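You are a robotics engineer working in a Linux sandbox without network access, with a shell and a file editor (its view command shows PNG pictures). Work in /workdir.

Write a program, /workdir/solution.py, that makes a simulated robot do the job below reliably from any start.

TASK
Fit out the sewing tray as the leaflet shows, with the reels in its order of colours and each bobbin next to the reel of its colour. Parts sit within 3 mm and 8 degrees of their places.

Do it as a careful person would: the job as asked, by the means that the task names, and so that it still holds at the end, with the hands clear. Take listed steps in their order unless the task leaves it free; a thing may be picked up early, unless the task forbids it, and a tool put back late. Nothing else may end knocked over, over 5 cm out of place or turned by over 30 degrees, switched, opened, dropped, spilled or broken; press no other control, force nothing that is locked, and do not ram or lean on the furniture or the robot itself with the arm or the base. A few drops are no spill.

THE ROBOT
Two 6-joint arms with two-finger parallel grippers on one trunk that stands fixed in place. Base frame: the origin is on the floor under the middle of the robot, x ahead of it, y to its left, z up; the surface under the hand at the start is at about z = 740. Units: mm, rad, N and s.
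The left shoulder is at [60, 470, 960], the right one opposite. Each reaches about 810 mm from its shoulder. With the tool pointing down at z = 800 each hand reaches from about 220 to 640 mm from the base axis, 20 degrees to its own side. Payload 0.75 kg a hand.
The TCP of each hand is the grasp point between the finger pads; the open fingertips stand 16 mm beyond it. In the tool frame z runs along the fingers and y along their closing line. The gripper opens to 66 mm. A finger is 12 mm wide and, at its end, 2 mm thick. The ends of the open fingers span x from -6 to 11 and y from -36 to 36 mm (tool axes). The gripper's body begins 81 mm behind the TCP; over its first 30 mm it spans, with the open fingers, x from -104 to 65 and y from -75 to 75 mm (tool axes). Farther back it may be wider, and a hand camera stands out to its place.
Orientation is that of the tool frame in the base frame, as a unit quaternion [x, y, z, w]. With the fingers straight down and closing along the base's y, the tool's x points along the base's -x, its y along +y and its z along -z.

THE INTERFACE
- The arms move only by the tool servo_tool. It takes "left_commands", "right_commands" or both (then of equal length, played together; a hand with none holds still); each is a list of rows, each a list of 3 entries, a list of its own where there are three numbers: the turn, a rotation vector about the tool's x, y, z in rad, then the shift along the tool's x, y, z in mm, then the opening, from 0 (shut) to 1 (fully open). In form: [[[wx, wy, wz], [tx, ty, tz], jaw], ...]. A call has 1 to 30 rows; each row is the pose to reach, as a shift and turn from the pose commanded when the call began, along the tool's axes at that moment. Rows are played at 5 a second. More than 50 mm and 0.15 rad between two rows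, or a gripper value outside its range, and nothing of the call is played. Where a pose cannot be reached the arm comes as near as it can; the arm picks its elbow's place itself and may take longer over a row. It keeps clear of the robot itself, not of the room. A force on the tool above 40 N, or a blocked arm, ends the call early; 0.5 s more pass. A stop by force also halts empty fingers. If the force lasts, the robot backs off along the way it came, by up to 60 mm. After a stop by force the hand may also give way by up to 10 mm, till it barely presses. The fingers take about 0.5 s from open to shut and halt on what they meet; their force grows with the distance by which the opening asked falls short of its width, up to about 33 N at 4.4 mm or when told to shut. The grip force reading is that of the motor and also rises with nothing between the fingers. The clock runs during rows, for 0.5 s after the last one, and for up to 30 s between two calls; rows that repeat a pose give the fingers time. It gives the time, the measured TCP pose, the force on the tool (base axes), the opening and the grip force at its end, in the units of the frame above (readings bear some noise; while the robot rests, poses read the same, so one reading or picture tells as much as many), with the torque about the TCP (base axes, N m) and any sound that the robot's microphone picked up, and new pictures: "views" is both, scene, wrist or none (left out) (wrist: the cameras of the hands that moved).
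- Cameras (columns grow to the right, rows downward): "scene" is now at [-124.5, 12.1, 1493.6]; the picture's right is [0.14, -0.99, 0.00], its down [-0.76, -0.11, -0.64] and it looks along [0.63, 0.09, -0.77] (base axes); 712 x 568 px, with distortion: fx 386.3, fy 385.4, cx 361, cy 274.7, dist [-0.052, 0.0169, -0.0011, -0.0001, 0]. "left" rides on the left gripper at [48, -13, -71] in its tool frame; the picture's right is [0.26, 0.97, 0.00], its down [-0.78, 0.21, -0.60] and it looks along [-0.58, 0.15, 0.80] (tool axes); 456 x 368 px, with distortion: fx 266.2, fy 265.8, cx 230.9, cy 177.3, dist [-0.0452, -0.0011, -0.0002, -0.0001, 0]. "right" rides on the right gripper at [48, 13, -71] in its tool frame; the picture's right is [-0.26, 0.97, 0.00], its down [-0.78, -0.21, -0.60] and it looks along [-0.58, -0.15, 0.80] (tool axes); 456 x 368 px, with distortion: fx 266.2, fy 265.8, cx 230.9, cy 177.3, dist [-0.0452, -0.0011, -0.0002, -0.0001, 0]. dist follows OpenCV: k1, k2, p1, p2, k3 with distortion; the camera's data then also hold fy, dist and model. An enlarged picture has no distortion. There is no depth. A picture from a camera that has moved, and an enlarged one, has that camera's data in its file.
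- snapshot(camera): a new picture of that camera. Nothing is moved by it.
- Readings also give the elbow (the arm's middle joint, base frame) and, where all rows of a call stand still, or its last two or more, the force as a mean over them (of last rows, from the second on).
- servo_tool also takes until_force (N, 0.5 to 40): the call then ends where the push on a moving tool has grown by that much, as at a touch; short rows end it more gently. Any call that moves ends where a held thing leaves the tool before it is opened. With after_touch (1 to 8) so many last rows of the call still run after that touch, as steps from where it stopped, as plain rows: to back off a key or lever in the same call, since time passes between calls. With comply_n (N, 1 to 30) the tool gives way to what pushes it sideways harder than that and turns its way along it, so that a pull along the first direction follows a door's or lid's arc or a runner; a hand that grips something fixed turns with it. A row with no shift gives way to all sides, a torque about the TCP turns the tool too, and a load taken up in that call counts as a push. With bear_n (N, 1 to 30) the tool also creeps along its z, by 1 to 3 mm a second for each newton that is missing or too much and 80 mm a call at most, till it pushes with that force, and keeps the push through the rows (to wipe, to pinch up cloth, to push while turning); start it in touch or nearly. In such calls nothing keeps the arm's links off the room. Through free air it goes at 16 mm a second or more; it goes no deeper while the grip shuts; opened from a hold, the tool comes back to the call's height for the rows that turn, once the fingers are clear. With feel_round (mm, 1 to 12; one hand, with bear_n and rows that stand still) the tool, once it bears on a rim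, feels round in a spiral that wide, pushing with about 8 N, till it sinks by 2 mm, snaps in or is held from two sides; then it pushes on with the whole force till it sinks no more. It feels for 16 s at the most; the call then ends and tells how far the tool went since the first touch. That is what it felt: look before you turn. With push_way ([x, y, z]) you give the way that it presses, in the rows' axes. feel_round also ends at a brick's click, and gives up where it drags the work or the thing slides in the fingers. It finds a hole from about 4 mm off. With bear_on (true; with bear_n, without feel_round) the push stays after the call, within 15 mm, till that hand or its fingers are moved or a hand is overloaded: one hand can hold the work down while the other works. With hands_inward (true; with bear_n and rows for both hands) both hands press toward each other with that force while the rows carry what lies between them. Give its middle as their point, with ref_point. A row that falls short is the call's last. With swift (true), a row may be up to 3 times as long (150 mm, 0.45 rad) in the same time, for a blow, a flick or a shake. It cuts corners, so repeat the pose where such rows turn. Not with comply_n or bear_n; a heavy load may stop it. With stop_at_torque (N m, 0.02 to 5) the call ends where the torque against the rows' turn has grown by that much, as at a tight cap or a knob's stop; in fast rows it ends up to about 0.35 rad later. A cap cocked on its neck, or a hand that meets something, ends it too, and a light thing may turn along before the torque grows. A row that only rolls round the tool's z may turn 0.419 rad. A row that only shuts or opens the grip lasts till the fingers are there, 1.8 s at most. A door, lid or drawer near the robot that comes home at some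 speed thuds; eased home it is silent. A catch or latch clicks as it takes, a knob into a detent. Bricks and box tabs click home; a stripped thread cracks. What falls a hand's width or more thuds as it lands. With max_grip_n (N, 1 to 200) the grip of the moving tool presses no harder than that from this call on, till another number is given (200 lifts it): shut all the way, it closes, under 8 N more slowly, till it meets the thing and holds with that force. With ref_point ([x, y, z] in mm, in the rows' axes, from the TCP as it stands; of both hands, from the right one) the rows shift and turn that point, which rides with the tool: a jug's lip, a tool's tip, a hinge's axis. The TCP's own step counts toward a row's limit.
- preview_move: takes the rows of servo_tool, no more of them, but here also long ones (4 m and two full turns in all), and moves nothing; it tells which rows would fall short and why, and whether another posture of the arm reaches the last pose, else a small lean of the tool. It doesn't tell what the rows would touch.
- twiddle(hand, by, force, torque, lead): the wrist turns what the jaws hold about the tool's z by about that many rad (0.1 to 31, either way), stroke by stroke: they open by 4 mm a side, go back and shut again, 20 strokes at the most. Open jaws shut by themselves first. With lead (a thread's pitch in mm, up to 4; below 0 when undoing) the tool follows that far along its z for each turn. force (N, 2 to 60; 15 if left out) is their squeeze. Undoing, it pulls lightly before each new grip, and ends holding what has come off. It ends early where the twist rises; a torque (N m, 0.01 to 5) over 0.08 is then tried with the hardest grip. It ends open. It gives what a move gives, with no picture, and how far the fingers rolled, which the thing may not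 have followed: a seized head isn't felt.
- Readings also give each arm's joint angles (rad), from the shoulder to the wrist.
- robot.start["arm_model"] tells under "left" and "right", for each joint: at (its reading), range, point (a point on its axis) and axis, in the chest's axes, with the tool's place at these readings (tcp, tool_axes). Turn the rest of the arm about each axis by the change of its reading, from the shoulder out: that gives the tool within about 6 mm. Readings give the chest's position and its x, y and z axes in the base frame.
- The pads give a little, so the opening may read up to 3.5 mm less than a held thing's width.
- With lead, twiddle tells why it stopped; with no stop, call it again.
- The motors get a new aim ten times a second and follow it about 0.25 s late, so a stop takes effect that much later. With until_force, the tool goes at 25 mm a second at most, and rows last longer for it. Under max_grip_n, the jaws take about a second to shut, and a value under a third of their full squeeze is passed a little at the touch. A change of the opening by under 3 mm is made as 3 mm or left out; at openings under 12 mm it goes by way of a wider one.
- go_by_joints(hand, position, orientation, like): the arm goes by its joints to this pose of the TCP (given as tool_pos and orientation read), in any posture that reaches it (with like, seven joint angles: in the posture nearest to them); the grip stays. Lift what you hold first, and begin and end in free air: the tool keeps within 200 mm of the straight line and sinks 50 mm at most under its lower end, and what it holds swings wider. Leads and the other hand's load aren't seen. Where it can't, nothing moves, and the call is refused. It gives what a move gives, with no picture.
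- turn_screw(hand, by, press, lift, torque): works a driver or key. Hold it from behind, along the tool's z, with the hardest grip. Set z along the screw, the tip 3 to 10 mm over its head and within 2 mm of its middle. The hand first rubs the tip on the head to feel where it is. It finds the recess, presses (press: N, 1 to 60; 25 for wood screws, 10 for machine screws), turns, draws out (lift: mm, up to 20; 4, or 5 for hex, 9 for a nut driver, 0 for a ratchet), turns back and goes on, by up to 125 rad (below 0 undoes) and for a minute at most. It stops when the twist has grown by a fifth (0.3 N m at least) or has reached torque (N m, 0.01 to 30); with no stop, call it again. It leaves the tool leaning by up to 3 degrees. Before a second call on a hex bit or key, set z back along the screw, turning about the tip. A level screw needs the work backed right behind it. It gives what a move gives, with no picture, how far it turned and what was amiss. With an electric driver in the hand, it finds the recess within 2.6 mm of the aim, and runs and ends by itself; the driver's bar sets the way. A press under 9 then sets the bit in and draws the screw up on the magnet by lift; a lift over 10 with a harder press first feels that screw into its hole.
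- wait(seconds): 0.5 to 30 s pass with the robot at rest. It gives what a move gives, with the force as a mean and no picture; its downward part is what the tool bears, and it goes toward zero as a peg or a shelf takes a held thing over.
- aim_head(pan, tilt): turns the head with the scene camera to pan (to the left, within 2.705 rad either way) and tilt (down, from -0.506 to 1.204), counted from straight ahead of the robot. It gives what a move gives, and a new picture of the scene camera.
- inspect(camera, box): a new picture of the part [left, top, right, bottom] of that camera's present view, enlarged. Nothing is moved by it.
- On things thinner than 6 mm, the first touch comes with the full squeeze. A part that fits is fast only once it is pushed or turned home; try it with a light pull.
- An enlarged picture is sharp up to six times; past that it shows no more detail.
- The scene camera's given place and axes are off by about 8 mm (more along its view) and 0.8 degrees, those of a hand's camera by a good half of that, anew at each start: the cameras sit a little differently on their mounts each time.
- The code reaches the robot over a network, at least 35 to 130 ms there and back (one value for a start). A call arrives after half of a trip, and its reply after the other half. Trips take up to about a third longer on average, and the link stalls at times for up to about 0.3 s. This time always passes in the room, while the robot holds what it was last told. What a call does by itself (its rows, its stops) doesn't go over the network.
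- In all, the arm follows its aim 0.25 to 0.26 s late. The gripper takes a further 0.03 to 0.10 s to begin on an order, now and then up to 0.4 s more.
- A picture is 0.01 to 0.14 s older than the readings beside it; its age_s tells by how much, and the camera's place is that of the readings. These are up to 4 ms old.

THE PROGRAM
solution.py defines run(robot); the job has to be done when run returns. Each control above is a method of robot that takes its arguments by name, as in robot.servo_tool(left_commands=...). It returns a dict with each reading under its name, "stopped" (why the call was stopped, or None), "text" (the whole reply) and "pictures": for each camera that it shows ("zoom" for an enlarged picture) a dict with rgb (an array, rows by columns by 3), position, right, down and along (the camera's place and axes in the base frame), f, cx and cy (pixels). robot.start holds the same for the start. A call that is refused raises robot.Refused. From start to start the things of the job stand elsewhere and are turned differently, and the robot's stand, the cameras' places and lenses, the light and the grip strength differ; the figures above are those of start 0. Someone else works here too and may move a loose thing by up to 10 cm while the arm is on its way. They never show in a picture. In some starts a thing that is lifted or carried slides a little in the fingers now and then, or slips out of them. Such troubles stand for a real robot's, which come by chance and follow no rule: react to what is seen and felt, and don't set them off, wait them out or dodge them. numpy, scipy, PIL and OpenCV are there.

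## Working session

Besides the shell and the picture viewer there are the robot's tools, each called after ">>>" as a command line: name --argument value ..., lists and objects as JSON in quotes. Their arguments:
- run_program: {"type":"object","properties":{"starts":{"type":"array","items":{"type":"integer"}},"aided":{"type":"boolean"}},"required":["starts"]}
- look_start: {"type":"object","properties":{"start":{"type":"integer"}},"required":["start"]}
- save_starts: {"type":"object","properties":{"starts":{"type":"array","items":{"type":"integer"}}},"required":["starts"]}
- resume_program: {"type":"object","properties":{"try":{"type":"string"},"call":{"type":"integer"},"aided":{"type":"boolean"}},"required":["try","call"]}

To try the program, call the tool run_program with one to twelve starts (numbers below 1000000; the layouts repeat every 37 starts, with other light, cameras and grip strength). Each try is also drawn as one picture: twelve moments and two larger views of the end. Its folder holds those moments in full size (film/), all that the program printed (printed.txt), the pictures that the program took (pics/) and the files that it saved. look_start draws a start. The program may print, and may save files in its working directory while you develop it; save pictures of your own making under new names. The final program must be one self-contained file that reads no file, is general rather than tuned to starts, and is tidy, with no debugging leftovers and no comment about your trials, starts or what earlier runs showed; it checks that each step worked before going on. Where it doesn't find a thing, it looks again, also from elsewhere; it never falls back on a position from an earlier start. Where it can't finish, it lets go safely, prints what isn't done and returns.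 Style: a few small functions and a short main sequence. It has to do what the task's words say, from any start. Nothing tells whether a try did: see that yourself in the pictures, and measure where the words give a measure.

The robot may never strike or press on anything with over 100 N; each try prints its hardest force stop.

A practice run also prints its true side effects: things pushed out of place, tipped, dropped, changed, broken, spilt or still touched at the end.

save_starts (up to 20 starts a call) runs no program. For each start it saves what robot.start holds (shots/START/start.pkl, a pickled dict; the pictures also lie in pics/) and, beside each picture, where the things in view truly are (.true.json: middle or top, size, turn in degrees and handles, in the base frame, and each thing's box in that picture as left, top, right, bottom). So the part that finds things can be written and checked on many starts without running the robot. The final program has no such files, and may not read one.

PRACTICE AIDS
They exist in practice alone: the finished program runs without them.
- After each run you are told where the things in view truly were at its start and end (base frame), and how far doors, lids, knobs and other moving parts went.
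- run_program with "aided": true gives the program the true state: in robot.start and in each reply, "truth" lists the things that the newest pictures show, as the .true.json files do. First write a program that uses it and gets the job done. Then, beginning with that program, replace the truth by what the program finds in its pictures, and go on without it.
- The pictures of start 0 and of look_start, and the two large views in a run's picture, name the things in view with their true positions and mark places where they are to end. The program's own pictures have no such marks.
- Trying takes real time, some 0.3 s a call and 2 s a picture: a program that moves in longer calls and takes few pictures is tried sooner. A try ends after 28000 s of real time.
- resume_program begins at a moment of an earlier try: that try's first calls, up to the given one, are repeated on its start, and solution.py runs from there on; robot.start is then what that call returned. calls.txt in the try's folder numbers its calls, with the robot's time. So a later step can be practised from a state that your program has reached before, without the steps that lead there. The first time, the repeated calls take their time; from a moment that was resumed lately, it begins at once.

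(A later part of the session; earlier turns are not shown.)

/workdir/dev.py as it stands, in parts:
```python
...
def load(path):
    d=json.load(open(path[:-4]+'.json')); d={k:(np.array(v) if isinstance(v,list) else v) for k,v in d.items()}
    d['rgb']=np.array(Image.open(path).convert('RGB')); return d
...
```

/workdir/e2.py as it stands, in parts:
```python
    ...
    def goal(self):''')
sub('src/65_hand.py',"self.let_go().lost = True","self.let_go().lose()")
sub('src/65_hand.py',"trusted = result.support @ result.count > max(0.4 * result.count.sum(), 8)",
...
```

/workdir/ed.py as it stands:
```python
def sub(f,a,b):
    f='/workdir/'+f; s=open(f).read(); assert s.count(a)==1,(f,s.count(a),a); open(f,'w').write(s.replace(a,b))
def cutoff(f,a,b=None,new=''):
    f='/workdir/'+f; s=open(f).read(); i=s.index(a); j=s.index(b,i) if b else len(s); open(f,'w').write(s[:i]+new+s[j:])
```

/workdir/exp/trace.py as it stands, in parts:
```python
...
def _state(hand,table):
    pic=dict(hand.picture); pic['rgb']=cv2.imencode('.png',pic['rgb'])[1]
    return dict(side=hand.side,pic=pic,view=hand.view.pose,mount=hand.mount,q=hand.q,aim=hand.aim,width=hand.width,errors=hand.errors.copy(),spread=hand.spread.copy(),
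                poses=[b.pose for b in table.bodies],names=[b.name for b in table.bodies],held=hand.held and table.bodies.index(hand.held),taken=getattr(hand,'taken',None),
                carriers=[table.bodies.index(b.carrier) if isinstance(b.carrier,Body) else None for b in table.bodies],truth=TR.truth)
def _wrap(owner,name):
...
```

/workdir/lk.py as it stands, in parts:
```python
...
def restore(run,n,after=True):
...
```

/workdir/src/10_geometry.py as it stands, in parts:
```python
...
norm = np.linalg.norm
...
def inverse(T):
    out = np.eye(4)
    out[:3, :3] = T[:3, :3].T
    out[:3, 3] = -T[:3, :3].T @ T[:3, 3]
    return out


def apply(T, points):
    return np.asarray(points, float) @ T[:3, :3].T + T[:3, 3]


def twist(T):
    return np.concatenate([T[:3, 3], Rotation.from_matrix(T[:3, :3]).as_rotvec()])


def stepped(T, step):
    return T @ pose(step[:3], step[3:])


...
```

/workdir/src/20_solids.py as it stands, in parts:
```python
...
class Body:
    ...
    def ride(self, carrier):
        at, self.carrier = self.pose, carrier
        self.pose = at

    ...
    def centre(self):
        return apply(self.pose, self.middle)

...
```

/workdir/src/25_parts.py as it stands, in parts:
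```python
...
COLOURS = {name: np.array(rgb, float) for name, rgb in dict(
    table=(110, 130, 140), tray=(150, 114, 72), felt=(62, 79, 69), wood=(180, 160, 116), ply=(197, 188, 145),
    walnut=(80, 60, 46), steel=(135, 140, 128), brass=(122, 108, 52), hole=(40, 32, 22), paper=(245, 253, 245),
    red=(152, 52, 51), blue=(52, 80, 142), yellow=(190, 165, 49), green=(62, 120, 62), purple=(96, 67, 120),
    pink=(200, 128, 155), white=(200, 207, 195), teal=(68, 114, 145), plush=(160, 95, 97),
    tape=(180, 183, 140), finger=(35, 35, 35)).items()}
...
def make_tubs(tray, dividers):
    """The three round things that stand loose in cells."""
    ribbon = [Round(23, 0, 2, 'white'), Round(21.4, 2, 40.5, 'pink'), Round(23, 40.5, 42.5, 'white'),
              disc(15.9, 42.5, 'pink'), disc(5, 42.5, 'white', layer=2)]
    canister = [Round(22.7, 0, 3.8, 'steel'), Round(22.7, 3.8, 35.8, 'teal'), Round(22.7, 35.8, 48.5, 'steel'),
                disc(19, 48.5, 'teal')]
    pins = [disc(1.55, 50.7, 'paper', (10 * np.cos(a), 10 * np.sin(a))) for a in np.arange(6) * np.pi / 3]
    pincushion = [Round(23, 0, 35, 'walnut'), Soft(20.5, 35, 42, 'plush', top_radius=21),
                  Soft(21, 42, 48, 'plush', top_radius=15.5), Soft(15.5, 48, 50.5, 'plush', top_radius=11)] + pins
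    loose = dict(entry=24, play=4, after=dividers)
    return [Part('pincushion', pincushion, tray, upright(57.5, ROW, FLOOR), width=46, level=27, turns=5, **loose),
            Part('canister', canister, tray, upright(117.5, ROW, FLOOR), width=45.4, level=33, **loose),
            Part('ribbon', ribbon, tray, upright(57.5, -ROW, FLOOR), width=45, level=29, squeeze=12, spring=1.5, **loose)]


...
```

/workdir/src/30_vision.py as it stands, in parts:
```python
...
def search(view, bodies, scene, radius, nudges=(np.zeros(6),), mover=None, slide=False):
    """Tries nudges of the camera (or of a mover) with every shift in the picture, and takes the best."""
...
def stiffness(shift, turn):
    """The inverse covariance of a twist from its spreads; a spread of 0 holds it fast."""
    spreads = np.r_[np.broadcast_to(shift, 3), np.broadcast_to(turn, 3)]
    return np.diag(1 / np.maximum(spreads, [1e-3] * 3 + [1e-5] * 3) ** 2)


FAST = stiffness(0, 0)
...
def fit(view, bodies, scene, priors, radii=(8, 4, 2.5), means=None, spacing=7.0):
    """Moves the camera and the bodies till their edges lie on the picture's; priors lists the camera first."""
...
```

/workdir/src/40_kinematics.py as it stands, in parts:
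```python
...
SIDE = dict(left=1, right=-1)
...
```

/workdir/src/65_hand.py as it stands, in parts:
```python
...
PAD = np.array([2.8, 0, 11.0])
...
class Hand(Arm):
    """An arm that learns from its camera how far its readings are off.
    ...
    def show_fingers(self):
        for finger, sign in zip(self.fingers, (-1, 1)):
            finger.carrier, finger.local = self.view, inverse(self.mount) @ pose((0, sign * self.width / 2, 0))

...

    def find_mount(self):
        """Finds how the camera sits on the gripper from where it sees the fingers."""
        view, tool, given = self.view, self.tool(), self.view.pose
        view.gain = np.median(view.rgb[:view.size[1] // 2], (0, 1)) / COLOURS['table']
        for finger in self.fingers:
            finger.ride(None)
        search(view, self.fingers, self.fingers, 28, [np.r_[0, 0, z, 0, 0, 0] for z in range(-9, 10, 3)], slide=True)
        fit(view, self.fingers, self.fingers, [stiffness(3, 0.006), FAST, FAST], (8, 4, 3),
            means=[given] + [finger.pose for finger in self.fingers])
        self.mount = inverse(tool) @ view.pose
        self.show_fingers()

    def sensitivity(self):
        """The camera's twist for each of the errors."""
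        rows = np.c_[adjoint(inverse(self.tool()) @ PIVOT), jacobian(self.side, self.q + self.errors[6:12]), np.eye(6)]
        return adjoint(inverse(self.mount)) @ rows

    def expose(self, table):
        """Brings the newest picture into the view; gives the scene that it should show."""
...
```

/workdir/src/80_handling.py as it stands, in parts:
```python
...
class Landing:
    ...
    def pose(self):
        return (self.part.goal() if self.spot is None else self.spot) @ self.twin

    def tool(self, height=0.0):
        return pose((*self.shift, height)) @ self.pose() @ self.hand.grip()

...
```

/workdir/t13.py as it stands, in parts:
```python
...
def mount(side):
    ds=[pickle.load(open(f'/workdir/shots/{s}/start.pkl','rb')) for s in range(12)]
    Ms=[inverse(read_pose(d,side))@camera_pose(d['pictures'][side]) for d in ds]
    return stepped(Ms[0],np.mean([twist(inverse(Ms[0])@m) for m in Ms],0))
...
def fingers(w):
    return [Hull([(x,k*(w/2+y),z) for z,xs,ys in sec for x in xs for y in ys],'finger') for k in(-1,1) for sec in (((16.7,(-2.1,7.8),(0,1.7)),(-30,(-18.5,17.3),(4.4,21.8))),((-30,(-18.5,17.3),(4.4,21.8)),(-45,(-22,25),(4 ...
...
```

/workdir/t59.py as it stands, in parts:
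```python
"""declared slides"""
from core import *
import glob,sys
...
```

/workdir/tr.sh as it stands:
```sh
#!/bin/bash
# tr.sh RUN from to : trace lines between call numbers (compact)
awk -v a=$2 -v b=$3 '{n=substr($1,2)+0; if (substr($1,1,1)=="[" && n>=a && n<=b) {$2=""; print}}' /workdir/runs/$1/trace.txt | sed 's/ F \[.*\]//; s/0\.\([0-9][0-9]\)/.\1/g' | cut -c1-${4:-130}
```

```bash
cd /workdir && export OMP_NUM_THREADS=1; python3 - <<'EOF'
import pickle
L=pickle.load(open('/workdir/runs/025_start77/calls.pkl','rb'))
for i in (625,647,667,716):
    n,k,r=L[i]; print(i+1,n,r.get('left_width'),r.get('left_finger_force'),r.get('stopped'),k.get('max_grip_n'))
import glob,re
for f in sorted(glob.glob('/workdir/runs/02[345]_*/trace.txt')):
    s=open(f).read(); 
    t=re.findall(r'PLAN \w+ bobbin (\w+) tilt (-?\d+)(.*?)(?=PLAN|\Z)',s,re.S)
    print(f[14:25],' '.join(a[0]+b+('X' if 'did not close' in c else '') for a,b,c in t))
EOF
cat lz.py | head -20; python3 lz.py 025_start77 238 r238 243 r243 247 r247
```

```text
626 servo_tool 0.0 21.4 None 200
648 servo_tool 0.0 20.8 None 200
668 servo_tool 0.0 21.2 None 200
717 servo_tool 0.0 20.8 None 200
023_start0/ l-10 l-10 l-10 l-10 l-10
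023_start1/ l-10 l-10 l-10 l-20 l-25
023_start11 r-30 l-10 r-10 l-10 r-20 l55 l-40
023_start14 r-35 l-10 r-10 l-10 r-10 r35 l55
023_start21 l-20 l-30 l-40 l45 l-10 r-25
023_start3/ l-20 l-25 l-35 l-40 l-10 r-30
023_start33 l-10 l-10 l-10 l-10 l-10
023_start6/ l-20 l-25 l-30 r-25 l45
024_start40 l-10 l-20 l-30 l-35 l45
024_start43 l-20 l-20 l-25 r-25 l-40
024_start46 l-20 l-25 l-30 l-40 r-30
024_start53 r-35 l50 l55 r-30 l-10 r-10
024_start58 l-10 l-20 l-25 l-35 l45
024_start64 r-20 l-10 r-20 l50 r-25 l-30 l-30 l-30 l-30 l-30 l-30
024_start70 l-10 l-10 l-10 l-10 l-10
024_start73 r-30 l-10 r-10 r-40 l-20 r-10 l-10 r-10
025_start10 r-20 l-10 r-20 l50 r-25 l-30
025_start11 r-30 l-10 r-10 r-40 l-20 r-10 l-10 r-10
025_start64 r-20 l-10 r-20 l50 r-25 l-30 l30
025_start74 l-10 l-10 l-10 l-10 l-10
025_start77 l-10 l-20 l-25 l-35X l30X l-40X l45 l45X l-40
025_start85 
025_start88 r-35 l-10 r-10 l-10 r-10 r35 l50
025_start92 l-10 l-10 l-10 l-20 l-25
"""lz.py RUN n... : zoomed overlays around the pads (only fingers + nearest part)"""
from lk import *
ims=[]
for a in sys.argv[2:]:
    h,T=restore(sys.argv[1],abs(int(a.strip('r'))),a[0]!='-'); sc=h.expose(T); pad=apply(h.tool(),PAD)
    p=h.held or min(T.parts,key=lambda p:norm(p.centre()-pad))
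    im=overlay(h.view,[p],sc,4) if a[0]!='r' else cv2.resize((h.view.rgb/h.view.gain.mean()*1.15).clip(0,255).astype(np.uint8),None,fx=4,fy=4,interpolation=cv2.INTER_CUBIC)
    c=(4*h.view.project(pad)).astype(int); im=cut(im,c-(400,330),c+(400,470)); cv2.putText(im,a,(5,35),0,1.2,(255,255,0),2); ims.append(im)
sheet(ims,min(len(ims),3 if len(ims)!=4 else 2),size=(560,560))
```

View /workdir/v/a.png

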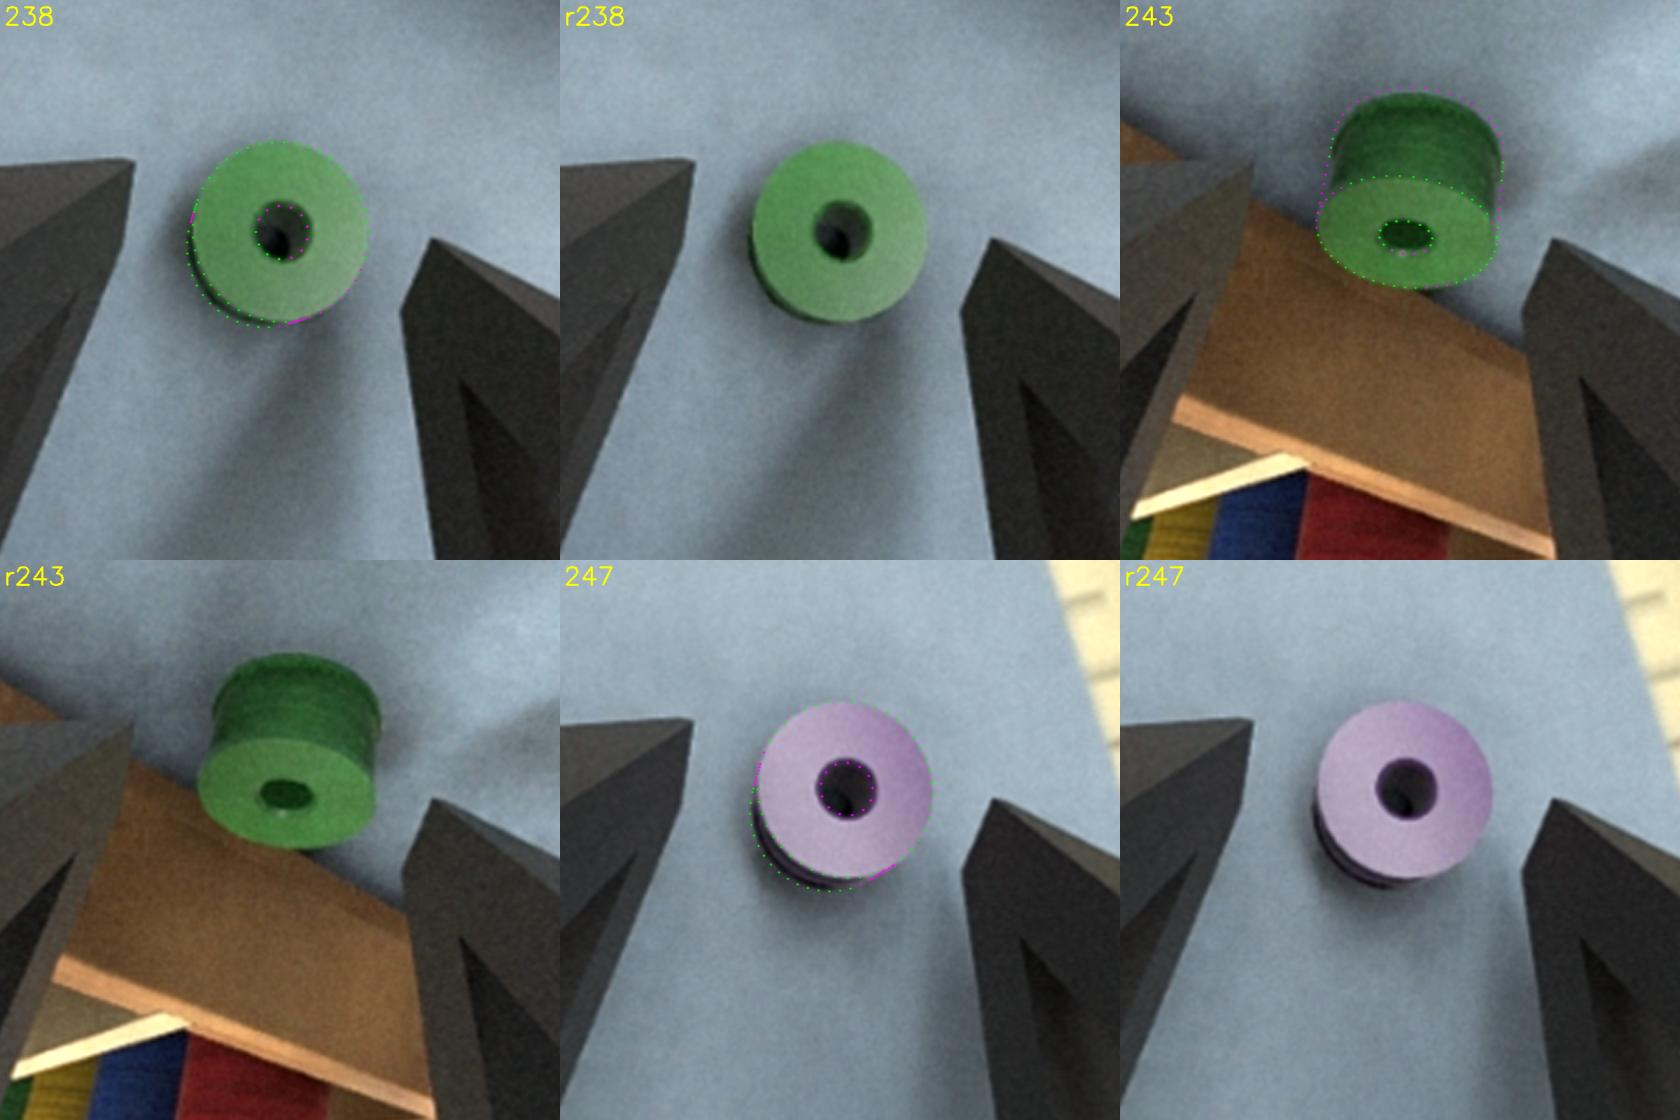

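```bash
cd /workdir && export OMP_NUM_THREADS=1; cat > t62.py <<'EOF'
"""t62.py RUN side looks... : refit mount from finger edges in saved looks; free fit of the nearest part"""
from lk import *
np.set_printoptions(precision=1,suppress=True)
run=sys.argv[1]
for n in map(int,sys.argv[2:]):
    h,T=restore(run,n); sc=h.expose(T); v=h.view; tool=h.tool(); given=v.pose
    for f in h.fingers: f.ride(None)
    r=fit(v,h.fingers,sc,[stiffness(3,0.006),FAST,FAST],(6,4,3))
    d=twist(inverse(given)@v.pose); v.pose=given
    pad=apply(tool,PAD); p=min(T.parts,key=lambda p:norm(p.centre()-pad)); b=p.pose
    r2=fit(v,[p],sc,[FAST,stiffness(5,0.002)],(6,4,3))
    print(n,h.side,'w',h.width,'mount',h.mount[:3,3],'refit',d[:3],d[3:]*1000,r.support.round(2),'|',p.name,(p.pose-b)[:3,3],r2.support.round(2))
EOF
python3 t62.py 025_start77 2 3 4 237 238 242 243 246 247; python3 t62.py 024_start40 2 3 4;  grep -A12 "PLAN.*bobbin" runs/024_start40/trace.txt | grep "look" | awk '{print $4}' | head -20 | tr '\n' ' '
```

```text
2 left w 65.9 mount [ 36.3 -11.3 -67.6] refit [ 0.2 -1.4  1.3] [-0.3 -0.1  0.6] [0.4 0.6] | long divider [-0.   0.1  0.1] [0.9]
3 left w 65.9 mount [ 36.3 -11.3 -67.6] refit [ 0.5 -4.4  4. ] [-0.9  0.3  2.6] [0.8 1. ] | long divider [-0.   0.1  0.1] [0.9]
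4 left w 65.9 mount [ 36.3 -11.3 -67.6] refit [ 0.1 -1.5  1.3] [-0.9  0.4  1.2] [0.5 0.6] | long divider [-0.1  0.3  0.5] [0.9]
237 left w 33.8 mount [ 36.3 -11.3 -67.6] refit [ 0.1 -2.   1.4] [2.2 1.8 2.7] [0.4 0.5] | green bobbin [-0.  -0.  -0.2] [0.8]
238 left w 33.8 mount [ 36.3 -11.3 -67.6] refit [ 0.4 -4.3  3.8] [-0.1  0.4  2.7] [0.9 0.9] | green bobbin [-0.  -0.1 -0.4] [0.6]
242 left w 33.9 mount [ 36.3 -11.3 -67.6] refit [ 0.1 -1.4  1.1] [1.8 1.8 2.5] [0.2 0.4] | green bobbin [ 0.9 -0.9 -1.2] [0.8]
243 left w 33.9 mount [ 36.3 -11.3 -67.6] refit [-0.1 -0.9  0.5] [1.3 2.5 3.4] [0.2 0.4] | green bobbin [ 0.6 -0.6 -0.9] [0.8]
246 left w 33.9 mount [ 36.3 -11.3 -67.6] refit [ 0.  -0.9  0.6] [2.1 1.3 2.4] [0.3 0.5] | purple bobbin [-0.  -0.  -0.1] [0.7]
247 left w 33.9 mount [ 36.3 -11.3 -67.6] refit [ 0.5 -4.4  4.4] [ 0.8 -0.5  2.8] [0.8 0.9] | purple bobbin [-0.1 -0.1 -0.4] [0.5]
2 left w 66.0 mount [ 45.7 -14.4 -73.9] refit [-0.  -0.  -0.1] [-0.7  0.3 -0.3] [0.7 1. ] | long divider [0.  0.  0.1] [0.8]
3 left w 66.0 mount [ 45.7 -14.4 -73.9] refit [-0.   0.  -0.1] [-0.8  0.2 -0.2] [0.6 1. ] | long divider [-0.  -0.  -0.2] [0.8]
4 left w 66.0 mount [ 45.7 -14.4 -73.9] refit [-0.  0. -0.] [-0.4  0.2 -0.5] [0.8 0.9] | long divider [-0.   0.   0.2] [0.9]
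150 151 152 153 154 155 161 162 163 164 165 166 173 174 175 176 177 178 184 185 
```

```bash
cd /workdir && export OMP_NUM_THREADS=1; cat > t63.py <<'EOF'
"""t63.py 'glob' : mount used vs multi-start refit on the calibration looks"""
from lk import *
import glob
np.set_printoptions(precision=1,suppress=True)
def refit(h,T):
    sc=h.expose(T); v=h.view; given=v.pose; found=[]
    for f in h.fingers: f.ride(None)
    for dz in (0,-4,4):
        v.pose=stepped(given,np.r_[0,-dz,dz,0,0,0])
        r=fit(v,h.fingers,sc,[stiffness(5,0.006),FAST,FAST],(6,4,3),means=[given]+[f.pose for f in h.fingers])
        found.append((r.support.mean(),twist(inverse(given)@v.pose)))
    return max(found,key=lambda f:f[0])
for d in sorted(glob.glob('runs/'+sys.argv[1])):
    out=d[5:]
    for ns in ((2,3,4),(5,6,7)):
        rs=[]
        for n in ns:
            try: h,T=restore(d[5:],n)
            except Exception: continue
            rs.append(refit(h,T))
        s,t=max(rs,key=lambda f:f[0]); out+=' | %s %s fix %s %.2f'%(h.side[0],h.mount[:3,3],t[:3],s)
    print(out)
EOF
python3 t63.py '02[345]_*'
```

```text
023_start0 | l [ 54.2 -12.2 -68.8] fix [ 0.2 -0.  -0. ] 0.89 | r [ 54.6  12.9 -69.1] fix [ 0.1 -0.  -0.1] 0.94
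023_start1 | l [ 51.2  -9.  -73.4] fix [-0. -0. -0.] 0.87 | r [ 51.8  21.  -71.1] fix [-0.1 -0.  -0. ] 0.89
023_start11 | l [ 49.7  -8.8 -71.9] fix [-0.1  0.1 -0.1] 0.88 | r [ 48.4  12.  -70.6] fix [-0.1 -0.1  0.1] 0.85
023_start14 | l [ 46.  -14.  -68.8] fix [ 0.1 -0.   0. ] 0.94 | r [ 47.5  18.5 -66.5] fix [-0.2 -0.1  0. ] 0.84
023_start21 | l [ 42.9 -10.6 -67.6] fix [0.  0.1 0. ] 0.94 | r [ 49.7  14.5 -75.7] fix [-0.1  0.1 -0.1] 0.85
023_start3 | l [ 52.3 -12.9 -73.5] fix [-0.  -0.1 -0. ] 0.88 | r [ 47.6   4.5 -65. ] fix [-0.1  0.1  0. ] 0.98
023_start33 | l [ 47.8  -8.4 -67.6] fix [ 0.  0. -0.] 0.88 | r [ 50.7  12.4 -68.1] fix [-0.   0.1  0. ] 0.94
023_start6 | l [ 51.6 -16.6 -72.8] fix [-0.2  0.  -0. ] 0.91 | r [ 47.9  16.9 -67. ] fix [ 0.1 -0.2  0.1] 0.87
024_start40 | l [ 45.7 -14.4 -73.9] fix [-0.  0. -0.] 0.88 | r [ 48.   12.2 -79.1] fix [-0.   0.2 -0.1] 0.88
024_start43 | l [ 45.2  -9.7 -75.6] fix [-0.4  0.  -0.2] 0.93 | r [ 44.9  11.6 -65.7] fix [-0.  0.  0.] 0.91
024_start46 | l [ 43.2  -6.7 -63.6] fix [-0.  -0.2  0.1] 0.99 | r [ 49.6  13.4 -68. ] fix [-0.   0.2 -0.1] 0.87
024_start53 | l [ 46.1 -12.1 -77.6] fix [-0.2 -0.3 -0. ] 0.89 | r [ 52.4  15.9 -77.4] fix [ 0.1  0.1 -0.1] 0.90
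024_start58 | l [ 47.2 -11.8 -72.3] fix [-0.  0.  0.] 0.93 | r [ 44.2  11.8 -73.6] fix [-0.2  0.1  0. ] 0.86
024_start64 | l [ 38.2 -17.  -68.9] fix [-0. -0.  0.] 0.84 | r [ 48.5  12.1 -70.4] fix [-0.2  0.1 -0. ] 0.83
024_start70 | l [ 51.9 -12.7 -75.5] fix [ 0.2  0.1 -0.1] 0.86 | r [ 46.8   9.9 -74. ] fix [ 0.   0.1 -0. ] 0.93
024_start73 | l [ 48.5 -13.5 -69.2] fix [ 0.1 -0.2  0. ] 0.94 | r [ 47.7  16.1 -74.7] fix [-0.1  0.1 -0. ] 0.84
025_start101 | l [ 55.7 -10.1 -78.4] fix [-0.1  0.1 -0.2] 0.84 | r [ 40.5  13.8 -69.1] fix [ 0.1 -0.1 -0. ] 0.85
025_start110 | l [ 49.9 -20.5 -69.9] fix [-0.1  0.  -0.1] 0.87 | r [ 54.   13.1 -75.3] fix [ 0.1 -0.1 -0. ] 0.85
025_start64 | l [ 38.2 -17.  -68.9] fix [0.  0.  0.1] 0.88 | r [ 48.5  12.1 -70.4] fix [-0.2  0.1 -0. ] 0.86
025_start74 | l [ 45.1 -10.6 -68.6] fix [ 0.1 -0.1  0. ] 0.91 | r [ 48.8  12.2 -74.1] fix [-0.3  0.3 -0. ] 0.87
025_start77 | l [ 36.3 -11.3 -67.6] fix [ 0.5 -4.5  4.1] 0.95 | r [ 46.6  12.  -76.4] fix [-0.1  0.1 -0. ] 0.89
025_start85 | l [ 50.  -17.5 -71.6] fix [ 0.  0. -0.] 0.86 | r [ 44.2  12.3 -74.5] fix [ 0.1 -0.2 -0. ] 0.81
025_start88 | l [ 43.3 -16.2 -68.6] fix [-0.  -0.1  0. ] 0.88 | r [ 46.1   7.7 -70.9] fix [-0.2  0.   0. ] 0.93
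025_start92 | l [ 42.7 -12.1 -73.1] fix [ 0.2  0.1 -0. ] 0.88 | r [ 51.2  14.5 -71.3] fix [ 0.   0.1 -0.1] 0.88
```

```bash
cd /workdir && ls runs/025_start77 | grep -v "^look\|^survey\|^before"; ls runs/025_start77/pics | head -5; ls shots | tr '\n' ' '
```

```text
calls.pkl
calls.txt
endtruth.pkl
film
film.png
pics
printed.txt
solution.py
trace.txt
000_left.json
000_left.png
000_right.json
000_right.png
000_scene.json
0 1 10 11 12 13 14 15 16 17 18 19 2 20 21 22 23 24 25 26 27 28 29 3 30 31 32 33 34 35 36 4 5 6 7 8 9 
```

>>> save_starts --starts '[77,200,201,202,203,204,205,206,207,208,209,210,211,212,213,214,215,216,217,218]'

```text
shots/77: start.pkl, pics/000_scene.true.json, pics/000_right.true.json, pics/000_left.true.json
shots/200: start.pkl, pics/000_scene.true.json, pics/000_right.true.json, pics/000_left.true.json
shots/201: start.pkl, pics/000_scene.true.json, pics/000_right.true.json, pics/000_left.true.json
shots/202: start.pkl, pics/000_scene.true.json, pics/000_right.true.json, pics/000_left.true.json
shots/203: start.pkl, pics/000_scene.true.json, pics/000_right.true.json, pics/000_left.true.json
shots/204: start.pkl, pics/000_scene.true.json, pics/000_right.true.json, pics/000_left.true.json
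shots/205: start.pkl, pics/000_scene.true.json, pics/000_right.true.json, pics/000_left.true.json
shots/206: start.pkl, pics/000_scene.true.json, pics/000_right.true.json, pics/000_left.true.json
shots/207: start.pkl, pics/000_scene.true.json, pics/000_right.true.json, pics/000_left.true.json
shots/208: start.pkl, pics/000_scene.true.json, pics/000_right.true.json, pics/000_left.true.json
shots/209: start.pkl, pics/000_scene.true.json, pics/000_right.true.json, pics/000_left.true.json
shots/210: start.pkl, pics/000_scene.true.json, pics/000_right.true.json, pics/000_left.true.json
shots/211: start.pkl, pics/000_scene.true.json, pics/000_right.true.json, pics/000_left.true.json
shots/212: start.pkl, pics/000_scene.true.json, pics/000_right.true.json, pics/000_left.true.json
shots/213: start.pkl, pics/000_scene.true.json, pics/000_right.true.json, pics/000_left.true.json
shots/214: start.pkl, pics/000_scene.true.json, pics/000_right.true.json, pics/000_left.true.json
shots/215: start.pkl, pics/000_scene.true.json, pics/000_right.true.json, pics/000_left.true.json
shots/216: start.pkl, pics/000_scene.true.json, pics/000_right.true.json, pics/000_left.true.json
shots/217: start.pkl, pics/000_scene.true.json, pics/000_right.true.json, pics/000_left.true.json
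shots/218: start.pkl, pics/000_scene.true.json, pics/000_right.true.json, pics/000_left.true.json
```

```bash
cd /workdir && export OMP_NUM_THREADS=1; python3 - <<'EOF'
from ed import *
cutoff('src/65_hand.py', "    def find_mount(self):", "    def sensitivity(self):", '''    def find_mount(self):
        """Finds how the camera sits on the gripper from where it sees the fingers."""
        view, tool, given, found = self.view, self.tool(), self.view.pose, []
        view.gain = np.median(view.rgb[:view.size[1] // 2], (0, 1)) / COLOURS['table']
        for finger in self.fingers:
            finger.ride(None)
        means = [given] + [finger.pose for finger in self.fingers]
        for depth in range(-9, 10, 3):
            view.pose = given @ pose((0, 0, depth))
            search(view, self.fingers, self.fingers, 28, slide=True)
            result = fit(view, self.fingers, self.fingers, [stiffness(4, 0.006), FAST, FAST], (8, 4, 3, 2.5), means)
            found.append((result.support.mean(), view.pose))
        view.pose = max(found, key=lambda f: f[0])[1]
        self.mount = inverse(tool) @ view.pose
        self.show_fingers()
        return found

''')
EOF
cat > t64.py <<'EOF'
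from core import *
import glob,types,time
np.set_printoptions(precision=1,suppress=True)
G=Hand.find_mount; R={}
def fm(self):
    R['g']=self.mount; R['f']=G(self)
Hand.find_mount=fm
for n in sorted(map(int,os.listdir('shots'))):
    st=pickle.load(open(f'shots/{n}/start.pkl','rb')); out=str(n); bad=False
    for side in SIDE:
        h=Hand(types.SimpleNamespace(start=st),side); best=max(R['f'],key=lambda f:f[0])
        same=[s for s,p in R['f'] if norm((p-best[1])[:3,3])<1]; other=[s for s,p in R['f'] if norm((p-best[1])[:3,3])>=1]
        out+=' | %s d %s best %.2f x%d other %.2f'%(side[0],(h.mount-R['g'])[:3,3],best[0],len(same),max(other,default=0)); bad|=best[0]<0.75 or max(other,default=0)>best[0]-0.15 or n==77
    if bad: print(out)
EOF
sed -i 's/^from core import \*/from core import *\nimport os/' t64.py; time python3 t64.py
```

```text
1 | l d [ 2.5  3.  -3.3] best 0.83 x6 other 0.51 | r d [ 4.5  8.5 -0.6] best 0.86 x4 other 0.80
3 | l d [ 3.7  0.5 -3. ] best 0.77 x4 other 0.69 | r d [ 0.1 -8.6  5.7] best 0.97 x4 other 0.48
5 | l d [ 3.  -2.2  3.3] best 0.84 x5 other 0.81 | r d [ 0.1  0.2 -0.7] best 0.85 x6 other 0.57
6 | l d [ 3.9 -3.1 -2.1] best 0.93 x4 other 0.87 | r d [-0.4  3.6  3.6] best 0.95 x6 other 0.66
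10 | l d [-1.7  0.1  3. ] best 0.91 x7 other 0.00 | r d [-1.6  4.1 -1.3] best 0.91 x5 other 0.84
11 | l d [ 2.   4.6 -1.6] best 0.76 x6 other 0.72 | r d [-0.3 -1.7 -0.5] best 0.84 x6 other 0.53
12 | l d [-2.3 -1.3  0.2] best 0.91 x6 other 0.81 | r d [ 1.4 -1.4  1. ] best 0.81 x5 other 0.62
13 | l d [ 4.2 -3.1 -3. ] best 0.84 x4 other 0.81 | r d [ 3.5  5.4 -8.2] best 0.91 x2 other 0.83
15 | l d [-1.7  1.5  5.7] best 0.80 x2 other 0.74 | r d [-0.8  1.4 -5. ] best 0.91 x5 other 0.74
17 | l d [ 1.4 -1.2 -5.2] best 0.65 x4 other 0.63 | r d [ 4.6 -0.8 -2.1] best 0.91 x5 other 0.54
18 | l d [ 4.5 -2.  -5.1] best 0.91 x3 other 0.84 | r d [-2.  -0.6  1.9] best 0.84 x7 other 0.00
19 | l d [ 1.3  1.9 -0.2] best 0.81 x6 other 0.70 | r d [ 0.6 -1.9  3. ] best 0.91 x7 other 0.00
22 | l d [-4.1 -1.7 -4.7] best 0.76 x5 other 0.75 | r d [0.6 3.9 2.7] best 0.79 x5 other 0.59
23 | l d [-4.2  1.5  6.6] best 0.84 x2 other 0.84 | r d [-1.6 -1.  -0.6] best 0.91 x7 other 0.00
24 | l d [-3.5 -4.1 -1.9] best 0.83 x5 other 0.80 | r d [-4.4  0.3  3.6] best 0.86 x6 other 0.44
29 | l d [-2.1  4.7  1.6] best 0.82 x5 other 0.54 | r d [  3.6  -0.  -10. ] best 0.77 x2 other 0.73
32 | l d [-7.1  3.   6.9] best 0.86 x1 other 0.62 | r d [-1.6 -0.6 -2.9] best 0.83 x5 other 0.69
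34 | l d [-2.  -0.6 -1.5] best 0.84 x6 other 0.68 | r d [-2.1  4.6 -2.7] best 0.91 x5 other 0.85
35 | l d [-3.9 -3.1 -2.9] best 0.79 x5 other 0.79 | r d [-1.5  2.4  1.7] best 0.90 x6 other 0.76
36 | l d [-1.  -1.7 -5.2] best 0.89 x4 other 0.79 | r d [-0.6  2.5 -5.6] best 0.88 x4 other 0.63
77 | l d [-9.6  1.4  8.4] best 0.88 x1 other 0.54 | r d [-1.9 -0.8 -6. ] best 0.89 x5 other 0.80
200 | l d [ 0.3 -1.9  3.9] best 0.92 x6 other 0.69 | r d [ 6.1  0.4 -5.7] best 0.87 x4 other 0.80
201 | l d [-2.9 -2.5 -5.4] best 0.90 x5 other 0.82 | r d [ 4.  -2.6 -7.7] best 0.84 x3 other 0.71
202 | l d [-2.1 -5.6 -2.9] best 0.88 x5 other 0.76 | r d [-1.8 -1.9  5.4] best 0.96 x6 other 0.50
203 | l d [ 0.5 -1.9  3.8] best 0.92 x6 other 0.68 | r d [-3.3 -1.6 -3.8] best 0.86 x6 other 0.78
204 | l d [-3.1 -5.7  2.2] best 0.88 x6 other 0.66 | r d [0.  6.3 1.8] best 0.87 x6 other 0.73
206 | l d [ 2.4 -2.7 -3.4] best 0.90 x4 other 0.84 | r d [-10.4   6.1   0.8] best 0.88 x4 other 0.82
208 | l d [ 4.5  0.9 -8.1] best 0.88 x3 other 0.83 | r d [-4.7  0.8  7. ] best 0.95 x6 other 0.46
210 | l d [ 2.5 -0.3  2.9] best 0.77 x6 other 0.69 | r d [ 4.4  0.4 -4.8] best 0.85 x4 other 0.70
211 | l d [ 6.1 -0.9 -1.5] best 0.93 x5 other 0.69 | r d [ 1.   1.7 -3.2] best 0.92 x5 other 0.79
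212 | l d [ 6.1  2.3 -8.8] best 0.90 x3 other 0.68 | r d [ 8.7  0.1 -9.8] best 0.89 x2 other 0.85
214 | l d [ 1.5 -2.   1.4] best 0.86 x6 other 0.73 | r d [-2.2 -1.3 -1.9] best 0.90 x7 other 0.00
215 | l d [ 1.2 -0.8 -5. ] best 0.89 x4 other 0.82 | r d [-4.  -1.5  0.8] best 0.88 x7 other 0.00
218 | l d [-1.9 -1.5  0.6] best 0.85 x6 other 0.68 | r d [ 1.   2.7 -5.1] best 0.80 x4 other 0.66
real	0m44.489s
user	0m43.317s
sys	0m0.496s
```

```bash
cd /workdir && export OMP_NUM_THREADS=1; python3 - <<'EOF'
from ed import *
cutoff('src/65_hand.py', "    def find_mount(self):", "    def sensitivity(self):", '''    def find_mount(self):
        """Finds how the camera sits on the gripper from where it sees the fingers."""
        view, tool, given = self.view, self.tool(), self.view.pose
        view.gain = np.median(view.rgb[:view.size[1] // 2], (0, 1)) / COLOURS['table']
        for finger in self.fingers:
            finger.ride(None)

        def settle(start, radius):
            view.pose = start
            search(view, self.fingers, self.fingers, radius, slide=True)
            means = [given] + [finger.pose for finger in self.fingers]
            result = fit(view, self.fingers, self.fingers, [stiffness(4, 0.006), FAST, FAST], (8, 6, 4, 3, 2.5), means)
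            return result.support.mean(), view.pose

        _, best = max((settle(given @ pose((0, 0, depth)), 28) for depth in range(-15, 16, 3)), key=lambda f: f[0])
        self.mount = inverse(tool) @ settle(best, 4)[1]
        self.show_fingers()

''')
EOF
cat > t64.py <<'EOF'
from core import *
import glob,types,time,os
np.set_printoptions(precision=1,suppress=True)
ref={0:'023',1:'023',11:'023',14:'023',21:'023',3:'023',33:'023',6:'023',77:'025'}
for n in ref:
    st=pickle.load(open(f'shots/{n}/start.pkl','rb')); out=str(n)
    for side,k in zip(SIDE,(2,5)):
        t0=time.time(); h=Hand(types.SimpleNamespace(start=st),side); m=pickle.load(open(f'runs/{ref[n]}_start{n}/look00{k}.pkl','rb'))[0]['mount']
        d=twist(inverse(m)@h.mount); out+=' | %s %s %.1fs'%(d[:3],d[3:]*1000,time.time()-t0)
    print(out)
EOF
python3 t64.py
```

```text
0 | [ 0. -0. -0.] [-0.5 -0.1  0.1] 0.8s | [ 0. -0. -0.] [-0.3 -0.1  0. ] 0.7s
1 | [ 0. -0. -0.] [-0.1 -0.1  0.2] 0.8s | [ 0.1 -0.  -0. ] [-0.5 -0.7  0.2] 0.8s
11 | [ 0.1  0.  -0. ] [ 0.1 -0.6  0.2] 0.7s | [-0.  0. -0.] [-0.   0.2  0.1] 0.8s
14 | [-0. -0. -0.] [-0.1  0.2  0. ] 0.7s | [ 0.1 -0.   0. ] [-0.4 -0.6  0.1] 0.7s
21 | [0. 0. 0.] [ 0.2 -0.  -0. ] 0.6s | [ 0.  0. -0.] [-0.  -0.1 -0. ] 0.8s
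3 | [ 0.  0. -0.] [-0.1 -0.2 -0.1] 0.9s | [-0.1  0.   0. ] [ 0.1  0.9 -0. ] 0.8s
33 | [0. 0. 0.] [ 0.  -0.3  0.1] 0.8s | [ 0. -0.  0.] [-0.1 -0.   0.1] 0.8s
6 | [-0.1  0.  -0. ] [-0.   0.5 -0.1] 0.8s | [ 0.1 -0.   0. ] [-0.5 -0.6  0.1] 0.8s
77 | [ 0.5 -4.3  4.1] [ 0.5 -0.3  2.7] 0.8s | [ 0.  0. -0.] [ 0.3 -0.1 -0.1] 0.7s
```

```bash
cd /workdir && sed -i 's/given @ pose((0, 0, depth)), 28)/given @ pose((0, 0, depth)), 35)/' src/65_hand.py && for s in 92 110; do grep "PLAN\|UPDATE\|TROUBLE" runs/025_start$s/trace.txt | tail -9 | sed 's/ [0-9]*s\]/]/' | cut -c1-120; done; export OMP_NUM_THREADS=1; cat > t65.py <<'EOF'
"""t65.py RUN part : history of a part's offset from its seat (tray frame) over the looks"""
import pickle,glob,sys,numpy as np
np.set_printoptions(precision=1,suppress=True)
seats={'canister':(117.5,30),'ribbon':(57.5,-30),'pincushion':(57.5,30),'block':(117.5,-30)}
last=None; out=[]
for f in sorted(glob.glob(f'/workdir/runs/{sys.argv[1]}/look*.pkl')):
    s0,s1=pickle.load(open(f,'rb')); i=s1['names'].index(sys.argv[2])
    if s1['carriers'][i]!=0: last=None; continue
    o=(np.linalg.inv(s1['poses'][0])@s1['poses'][i])[:2,3]-seats[sys.argv[2]]
    if last is None or np.abs(o-last).max()>0.25: out.append('%s%s:%s'%('NEW ' if last is None else '',f[-7:-4],o)); last=o
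print(sys.argv[1],sys.argv[2],' '.join(out))
EOF
for s in 92 110; do python3 t65.py 025_start$s canister; done; for s in 64 77 88 92 101 110; do python3 t65.py 025_start$s ribbon; done
```

```text
[517] PLAN canister right tilt -10 cost 0.1 grip [-0.    0.   39.48] from [ 277.93 -202.4   740.  ] 
[541] PLAN ribbon right tilt -40 cost 0.1 grip [ 0.    0.   36.58] from [634.74 -46.86 740.  ] 
[569] PLAN ribbon right tilt 10 cost 0.1 grip [-0.   -0.   35.48] from [489.98 -78.17 747.4 ] 
[594] PLAN ribbon right tilt -10 cost 0.2 grip [-0.   -0.   35.48] from [487.72 -78.35 747.4 ] 
[617] PLAN block right tilt -25 cost 0.0 grip [ 0.    0.   33.78] from [ 347.21 -310.91  740.  ] 
[642] PLAN canister right tilt 20 cost 0.1 grip [ 0.    0.   40.07] from [ 556.56 -134.36  747.4 ] 
[665] PLAN thimble right tilt -10 cost 0.1 grip [-0.   -0.   12.48] from [ 257.43 -286.36  740.  ] 
[690] PLAN needle case right tilt -10 cost 0.1 grip [-0.   -0.   50.48] from [ 522.15 -238.68  740.  ] 
[725] UPDATE lond:p0.26 rair:p0.39 shod:p0.13 shod:p-0.08 blob:p0.78 pinp:p0.59 canc:p0.59 ribr:p0.66 neec:p0.40 redr:p0
[754] TROUBLE no grip reaches the tray
[761] UPDATE lond:p-0.26 rair:p0.17 shod:p-0.10 shod:p0.07 blob:0.91 pinp:p0.70 canc:p0.58 ribr:p0.60 neec:0.83 redr:p0.
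[761] TROUBLE no grip reaches the tray
[768] UPDATE lond:p-0.26 rair:p0.17 shod:p-0.10 shod:p0.06 blob:0.91 pinp:p0.70 canc:p0.58 ribr:p0.59 neec:0.83 redr:p0.
[787] PLAN block right tilt -30 cost 0.8 grip [-0.   -0.   33.94] from [ 363.91 -350.59  740.  ] 
[818] PLAN canister right tilt 20 cost 0.1 grip [-0.   -0.   40.07] from [526.56 -19.3  747.4 ] 
[841] PLAN thimble right tilt -25 cost 0.0 grip [ 0.   -0.   13.28] from [ 696.83 -401.44  740.  ] 
[869] PLAN needle case right tilt -30 cost 0.1 grip [ 0.    0.   51.44] from [ 275.04 -151.8   740.  ] 
[926] UPDATE lond:p-0.29 rair:p0.16 shod:p-0.10 shod:p-0.16 blob:p0.60 pinp:p0.69 canc:p0.62 ribr:p0.58 neec:p0.30 redr:
025_start92 canister NEW 220:[-0.6  0.5] 222:[-0.5  0.8] 237:[-0.8  1. ] 243:[-0.6  0.5] 247:[-0.4  0.8] 251:[-0.4  0.5] 258:[-0.4  0.8] 262:[-0.9  4.7] 264:[-1.1  5. ] 267:[-1.9  4.8] NEW 272:[-1.1  0.4] 292:[-1.4  0.1]
025_start110 canister NEW 277:[-0.2  0.2] 283:[ 0.3 -0.2] 285:[-0.  -0.4] 286:[-0.4 -0.4] 287:[-0.1  0. ] 288:[-0.1 -0.3] 293:[-0.2 -0.6] 294:[-0.4 -0.3] 296:[-0.3  0.4] 307:[0.2 3.3] 309:[0.3 2.9] 312:[-0.1  2.4] NEW 317:[0.3 0.1] 334:[0.4 0.6] 342:[0.4 0.3]
025_start64 ribbon NEW 245:[ 0.3 -1. ] 246:[ 0.5 -1.5] 262:[ 0.8 -1.3] 266:[-0.3 -1.7] 267:[-0.6 -1.7] 272:[-0.6 -1.4] 274:[ 0.  -1.9] 277:[-0.4 -2.2] 279:[-0.6 -2. ] 286:[-0.2 -1.7] 303:[-0.3 -1.4] 305:[-0.4 -1.8]
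025_start77 ribbon NEW 314:[-1.1  0.1] 334:[-0.8  0.3] 335:[-1.8  0.4]
025_start88 ribbon NEW 276:[-1.  2.] 278:[-1.3  1.7] 279:[-1.5  2. ] 281:[-1.   1.6] NEW 286:[-1.2  2.2] 287:[-1.2  1.6] 292:[-0.9  1.9] 297:[-0.6  2.2] 304:[-0.5  1.9] 315:[-0.8  2. ] 320:[-0.5  1.9]
025_start92 ribbon NEW 230:[ 3.8 -2.5] 235:[ 2.2 -3.6] NEW 241:[ 3.9 -4.8] 243:[ 4.1 -4.7] NEW 251:[ 0.9 -1.1] 266:[ 1.4 -1.3] 273:[ 0.8 -1.4] 289:[ 1.1 -1. ] 295:[ 0.8 -1.2]
025_start101 ribbon NEW 255:[-0.3  0.3] 256:[-0.   0.3] 271:[-0.6  0.2] 273:[-0.1  0.6] 274:[0.3 0.6] 277:[-0.3  0.4] 282:[0.  0.6] 288:[-0.2  0.3] 302:[0.2 0.3] 303:[0.6 0.6]
025_start110 ribbon NEW 287:[-0.1 -1.3] 288:[-0.  -1.5] 292:[ 0.4 -1. ] 295:[-0.2 -1. ] 302:[-0.1 -1.3] 303:[ 0.2 -1.1] 310:[ 0.5 -0.6] 311:[ 0.6 -0.2] 313:[ 0.3 -1. ] 315:[ 0.5 -0.6] 317:[ 0.7 -0.3] 318:[ 0.3 -0.9] 324:[ 0.6 -1.2] 326:[ 0.9 -1.3] 329:[ 0.5 -1.1] 339:[ 0.9 -1.1] 342:[ 0.6 -1.2]
```

```bash
cd /workdir && ./tr.sh 025_start92 569 594 200 | sed 's/ trat.*ribr/ ribr/' | cut -c1-120; export OMP_NUM_THREADS=1; python3 lz.py 025_start92 235 236 237 r237 239 r239 240 r240 241
```

```text
[569  look 231 r corr 0.2 0.0 0.1 | -1 1 -4 ribr:1.00
[569  RELEASED ribbon -3.1 0.7 0.0 | -0 0 -0 False
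[569  PLAN ribbon right tilt 10 cost 0.1 grip [-0. -0. 35.48] from [489.98 -78.17 747.4 ]
[572  look 232 r corr 0.6 -0.1 0.0 | 0 2 -0 ribr:.93
[573  reach 1 miss 0.8 -0.6 0.4 0.4 | -4 4 -1 run-in 0 w 58.4
[574  look 233 r corr 0.1 0.0 0.0 | 0 1 -0 ribr:.85
[575  reach 1 miss 0.3 0.0 -0.1 0.5 | -1 -5 -1 run-in 0 w 58.4
[576  look 234 r corr 0.1 0.2 0.1 | -0 1 0 ribr:.85
[578  look 235 r corr -0.0 0.1 -0.2 | -1 0 0 ribr:.59
[580  held .56 -0.2 -0.0 0.2 | -1 2 0
[582  look 236 r corr 0.2 -0.1 -0.2 | 1 1 -0 trat:.71 lond:.97 shod:.95 shod:.72 yelr:.16 rair:.89 greb:.98 purb:.58 pin
[582  held .59 -0.1 0.0 0.2 | -1 3 0
[582  LAND ribbon h 73.3 err 2.3 0.7 73.2 | 3 -5 -3
[583  reach 1 miss 0.5 0.3 -0.1 -1.0 | 2 1 -2 run-in 0 w 42.0
[584  look 237 r corr -0.1 0.4 0.3 | -1 0 -0 trat:.82 lond:.95 shod:.90 shod:.78 yelr:.39 grer:.85 purr:.94 rair:1.00 pi
[584  held .58 -0.2 0.1 0.2 | -1 3 0
[584  LAND ribbon h 36.7 err 0.2 0.2 36.7 | -2 1 2
[584  ATTEMPT ribbon [0. 0.]
[585  reach 1 miss 0.7 -0.1 0.5 -0.0 | -2 -4 1 run-in 18 w 42.0
[586  look 238 r corr 0.1 -0.1 -0.2 | -0 3 1 trat:.87 lond:.93 shod:.83 shod:.68 yelr:.56 grer:.76 purr:.87 purb:.15 pin
[586  held .73 0.0 -0.0 0.0 | 0 0 0
[586  LAND ribbon h 1.8 err 4.1 -0.1 0.9 | 7 -41 -2
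[587  reach 1 miss 0.7 0.2 0.4 0.4 | -1 -4 3 run-in 18 w 42.0
[588  look 239 r corr -0.1 0.2 0.3 | -1 1 -0 trat:.84 lond:.93 shod:.82 shod:.79 yelr:.41 grer:.79 purr:.85 purb:.12 pin
[588  held .74 -0.1 -0.1 0.2 | -1 -2 0
[588  LAND ribbon h 3.1 err 0.9 0.3 3.0 | 3 -6 -2
[590  look 240 r corr -0.0 0.0 -0.2 | -1 1 -1 trat:.83 lond:.98 shod:.93 shod:.70 yelr:.59 grer:.76 purr:.84 purb:.29 pi
[590  held .79 0.0 0.0 0.0 | -2 -10 0
[590  LAND ribbon h -2.2 err -1.2 0.8 -2.3 | 6 -5 -2
[590  RESULT ribbon True
[592  look 241 r corr 0.0 0.1 -0.1 | -0 1 0 ribr:.88
[594  look 242 r corr 0.0 -0.3 -0.2 | 1 -1 0 ribr:.93
[594  RELEASED ribbon -5.1 0.5 -0.0 | 0 -0 -0 False
[594  PLAN ribbon right tilt -10 cost 0.2 grip [-0. -0. 35.48] from [487.72 -78.35 747.4 ]
```

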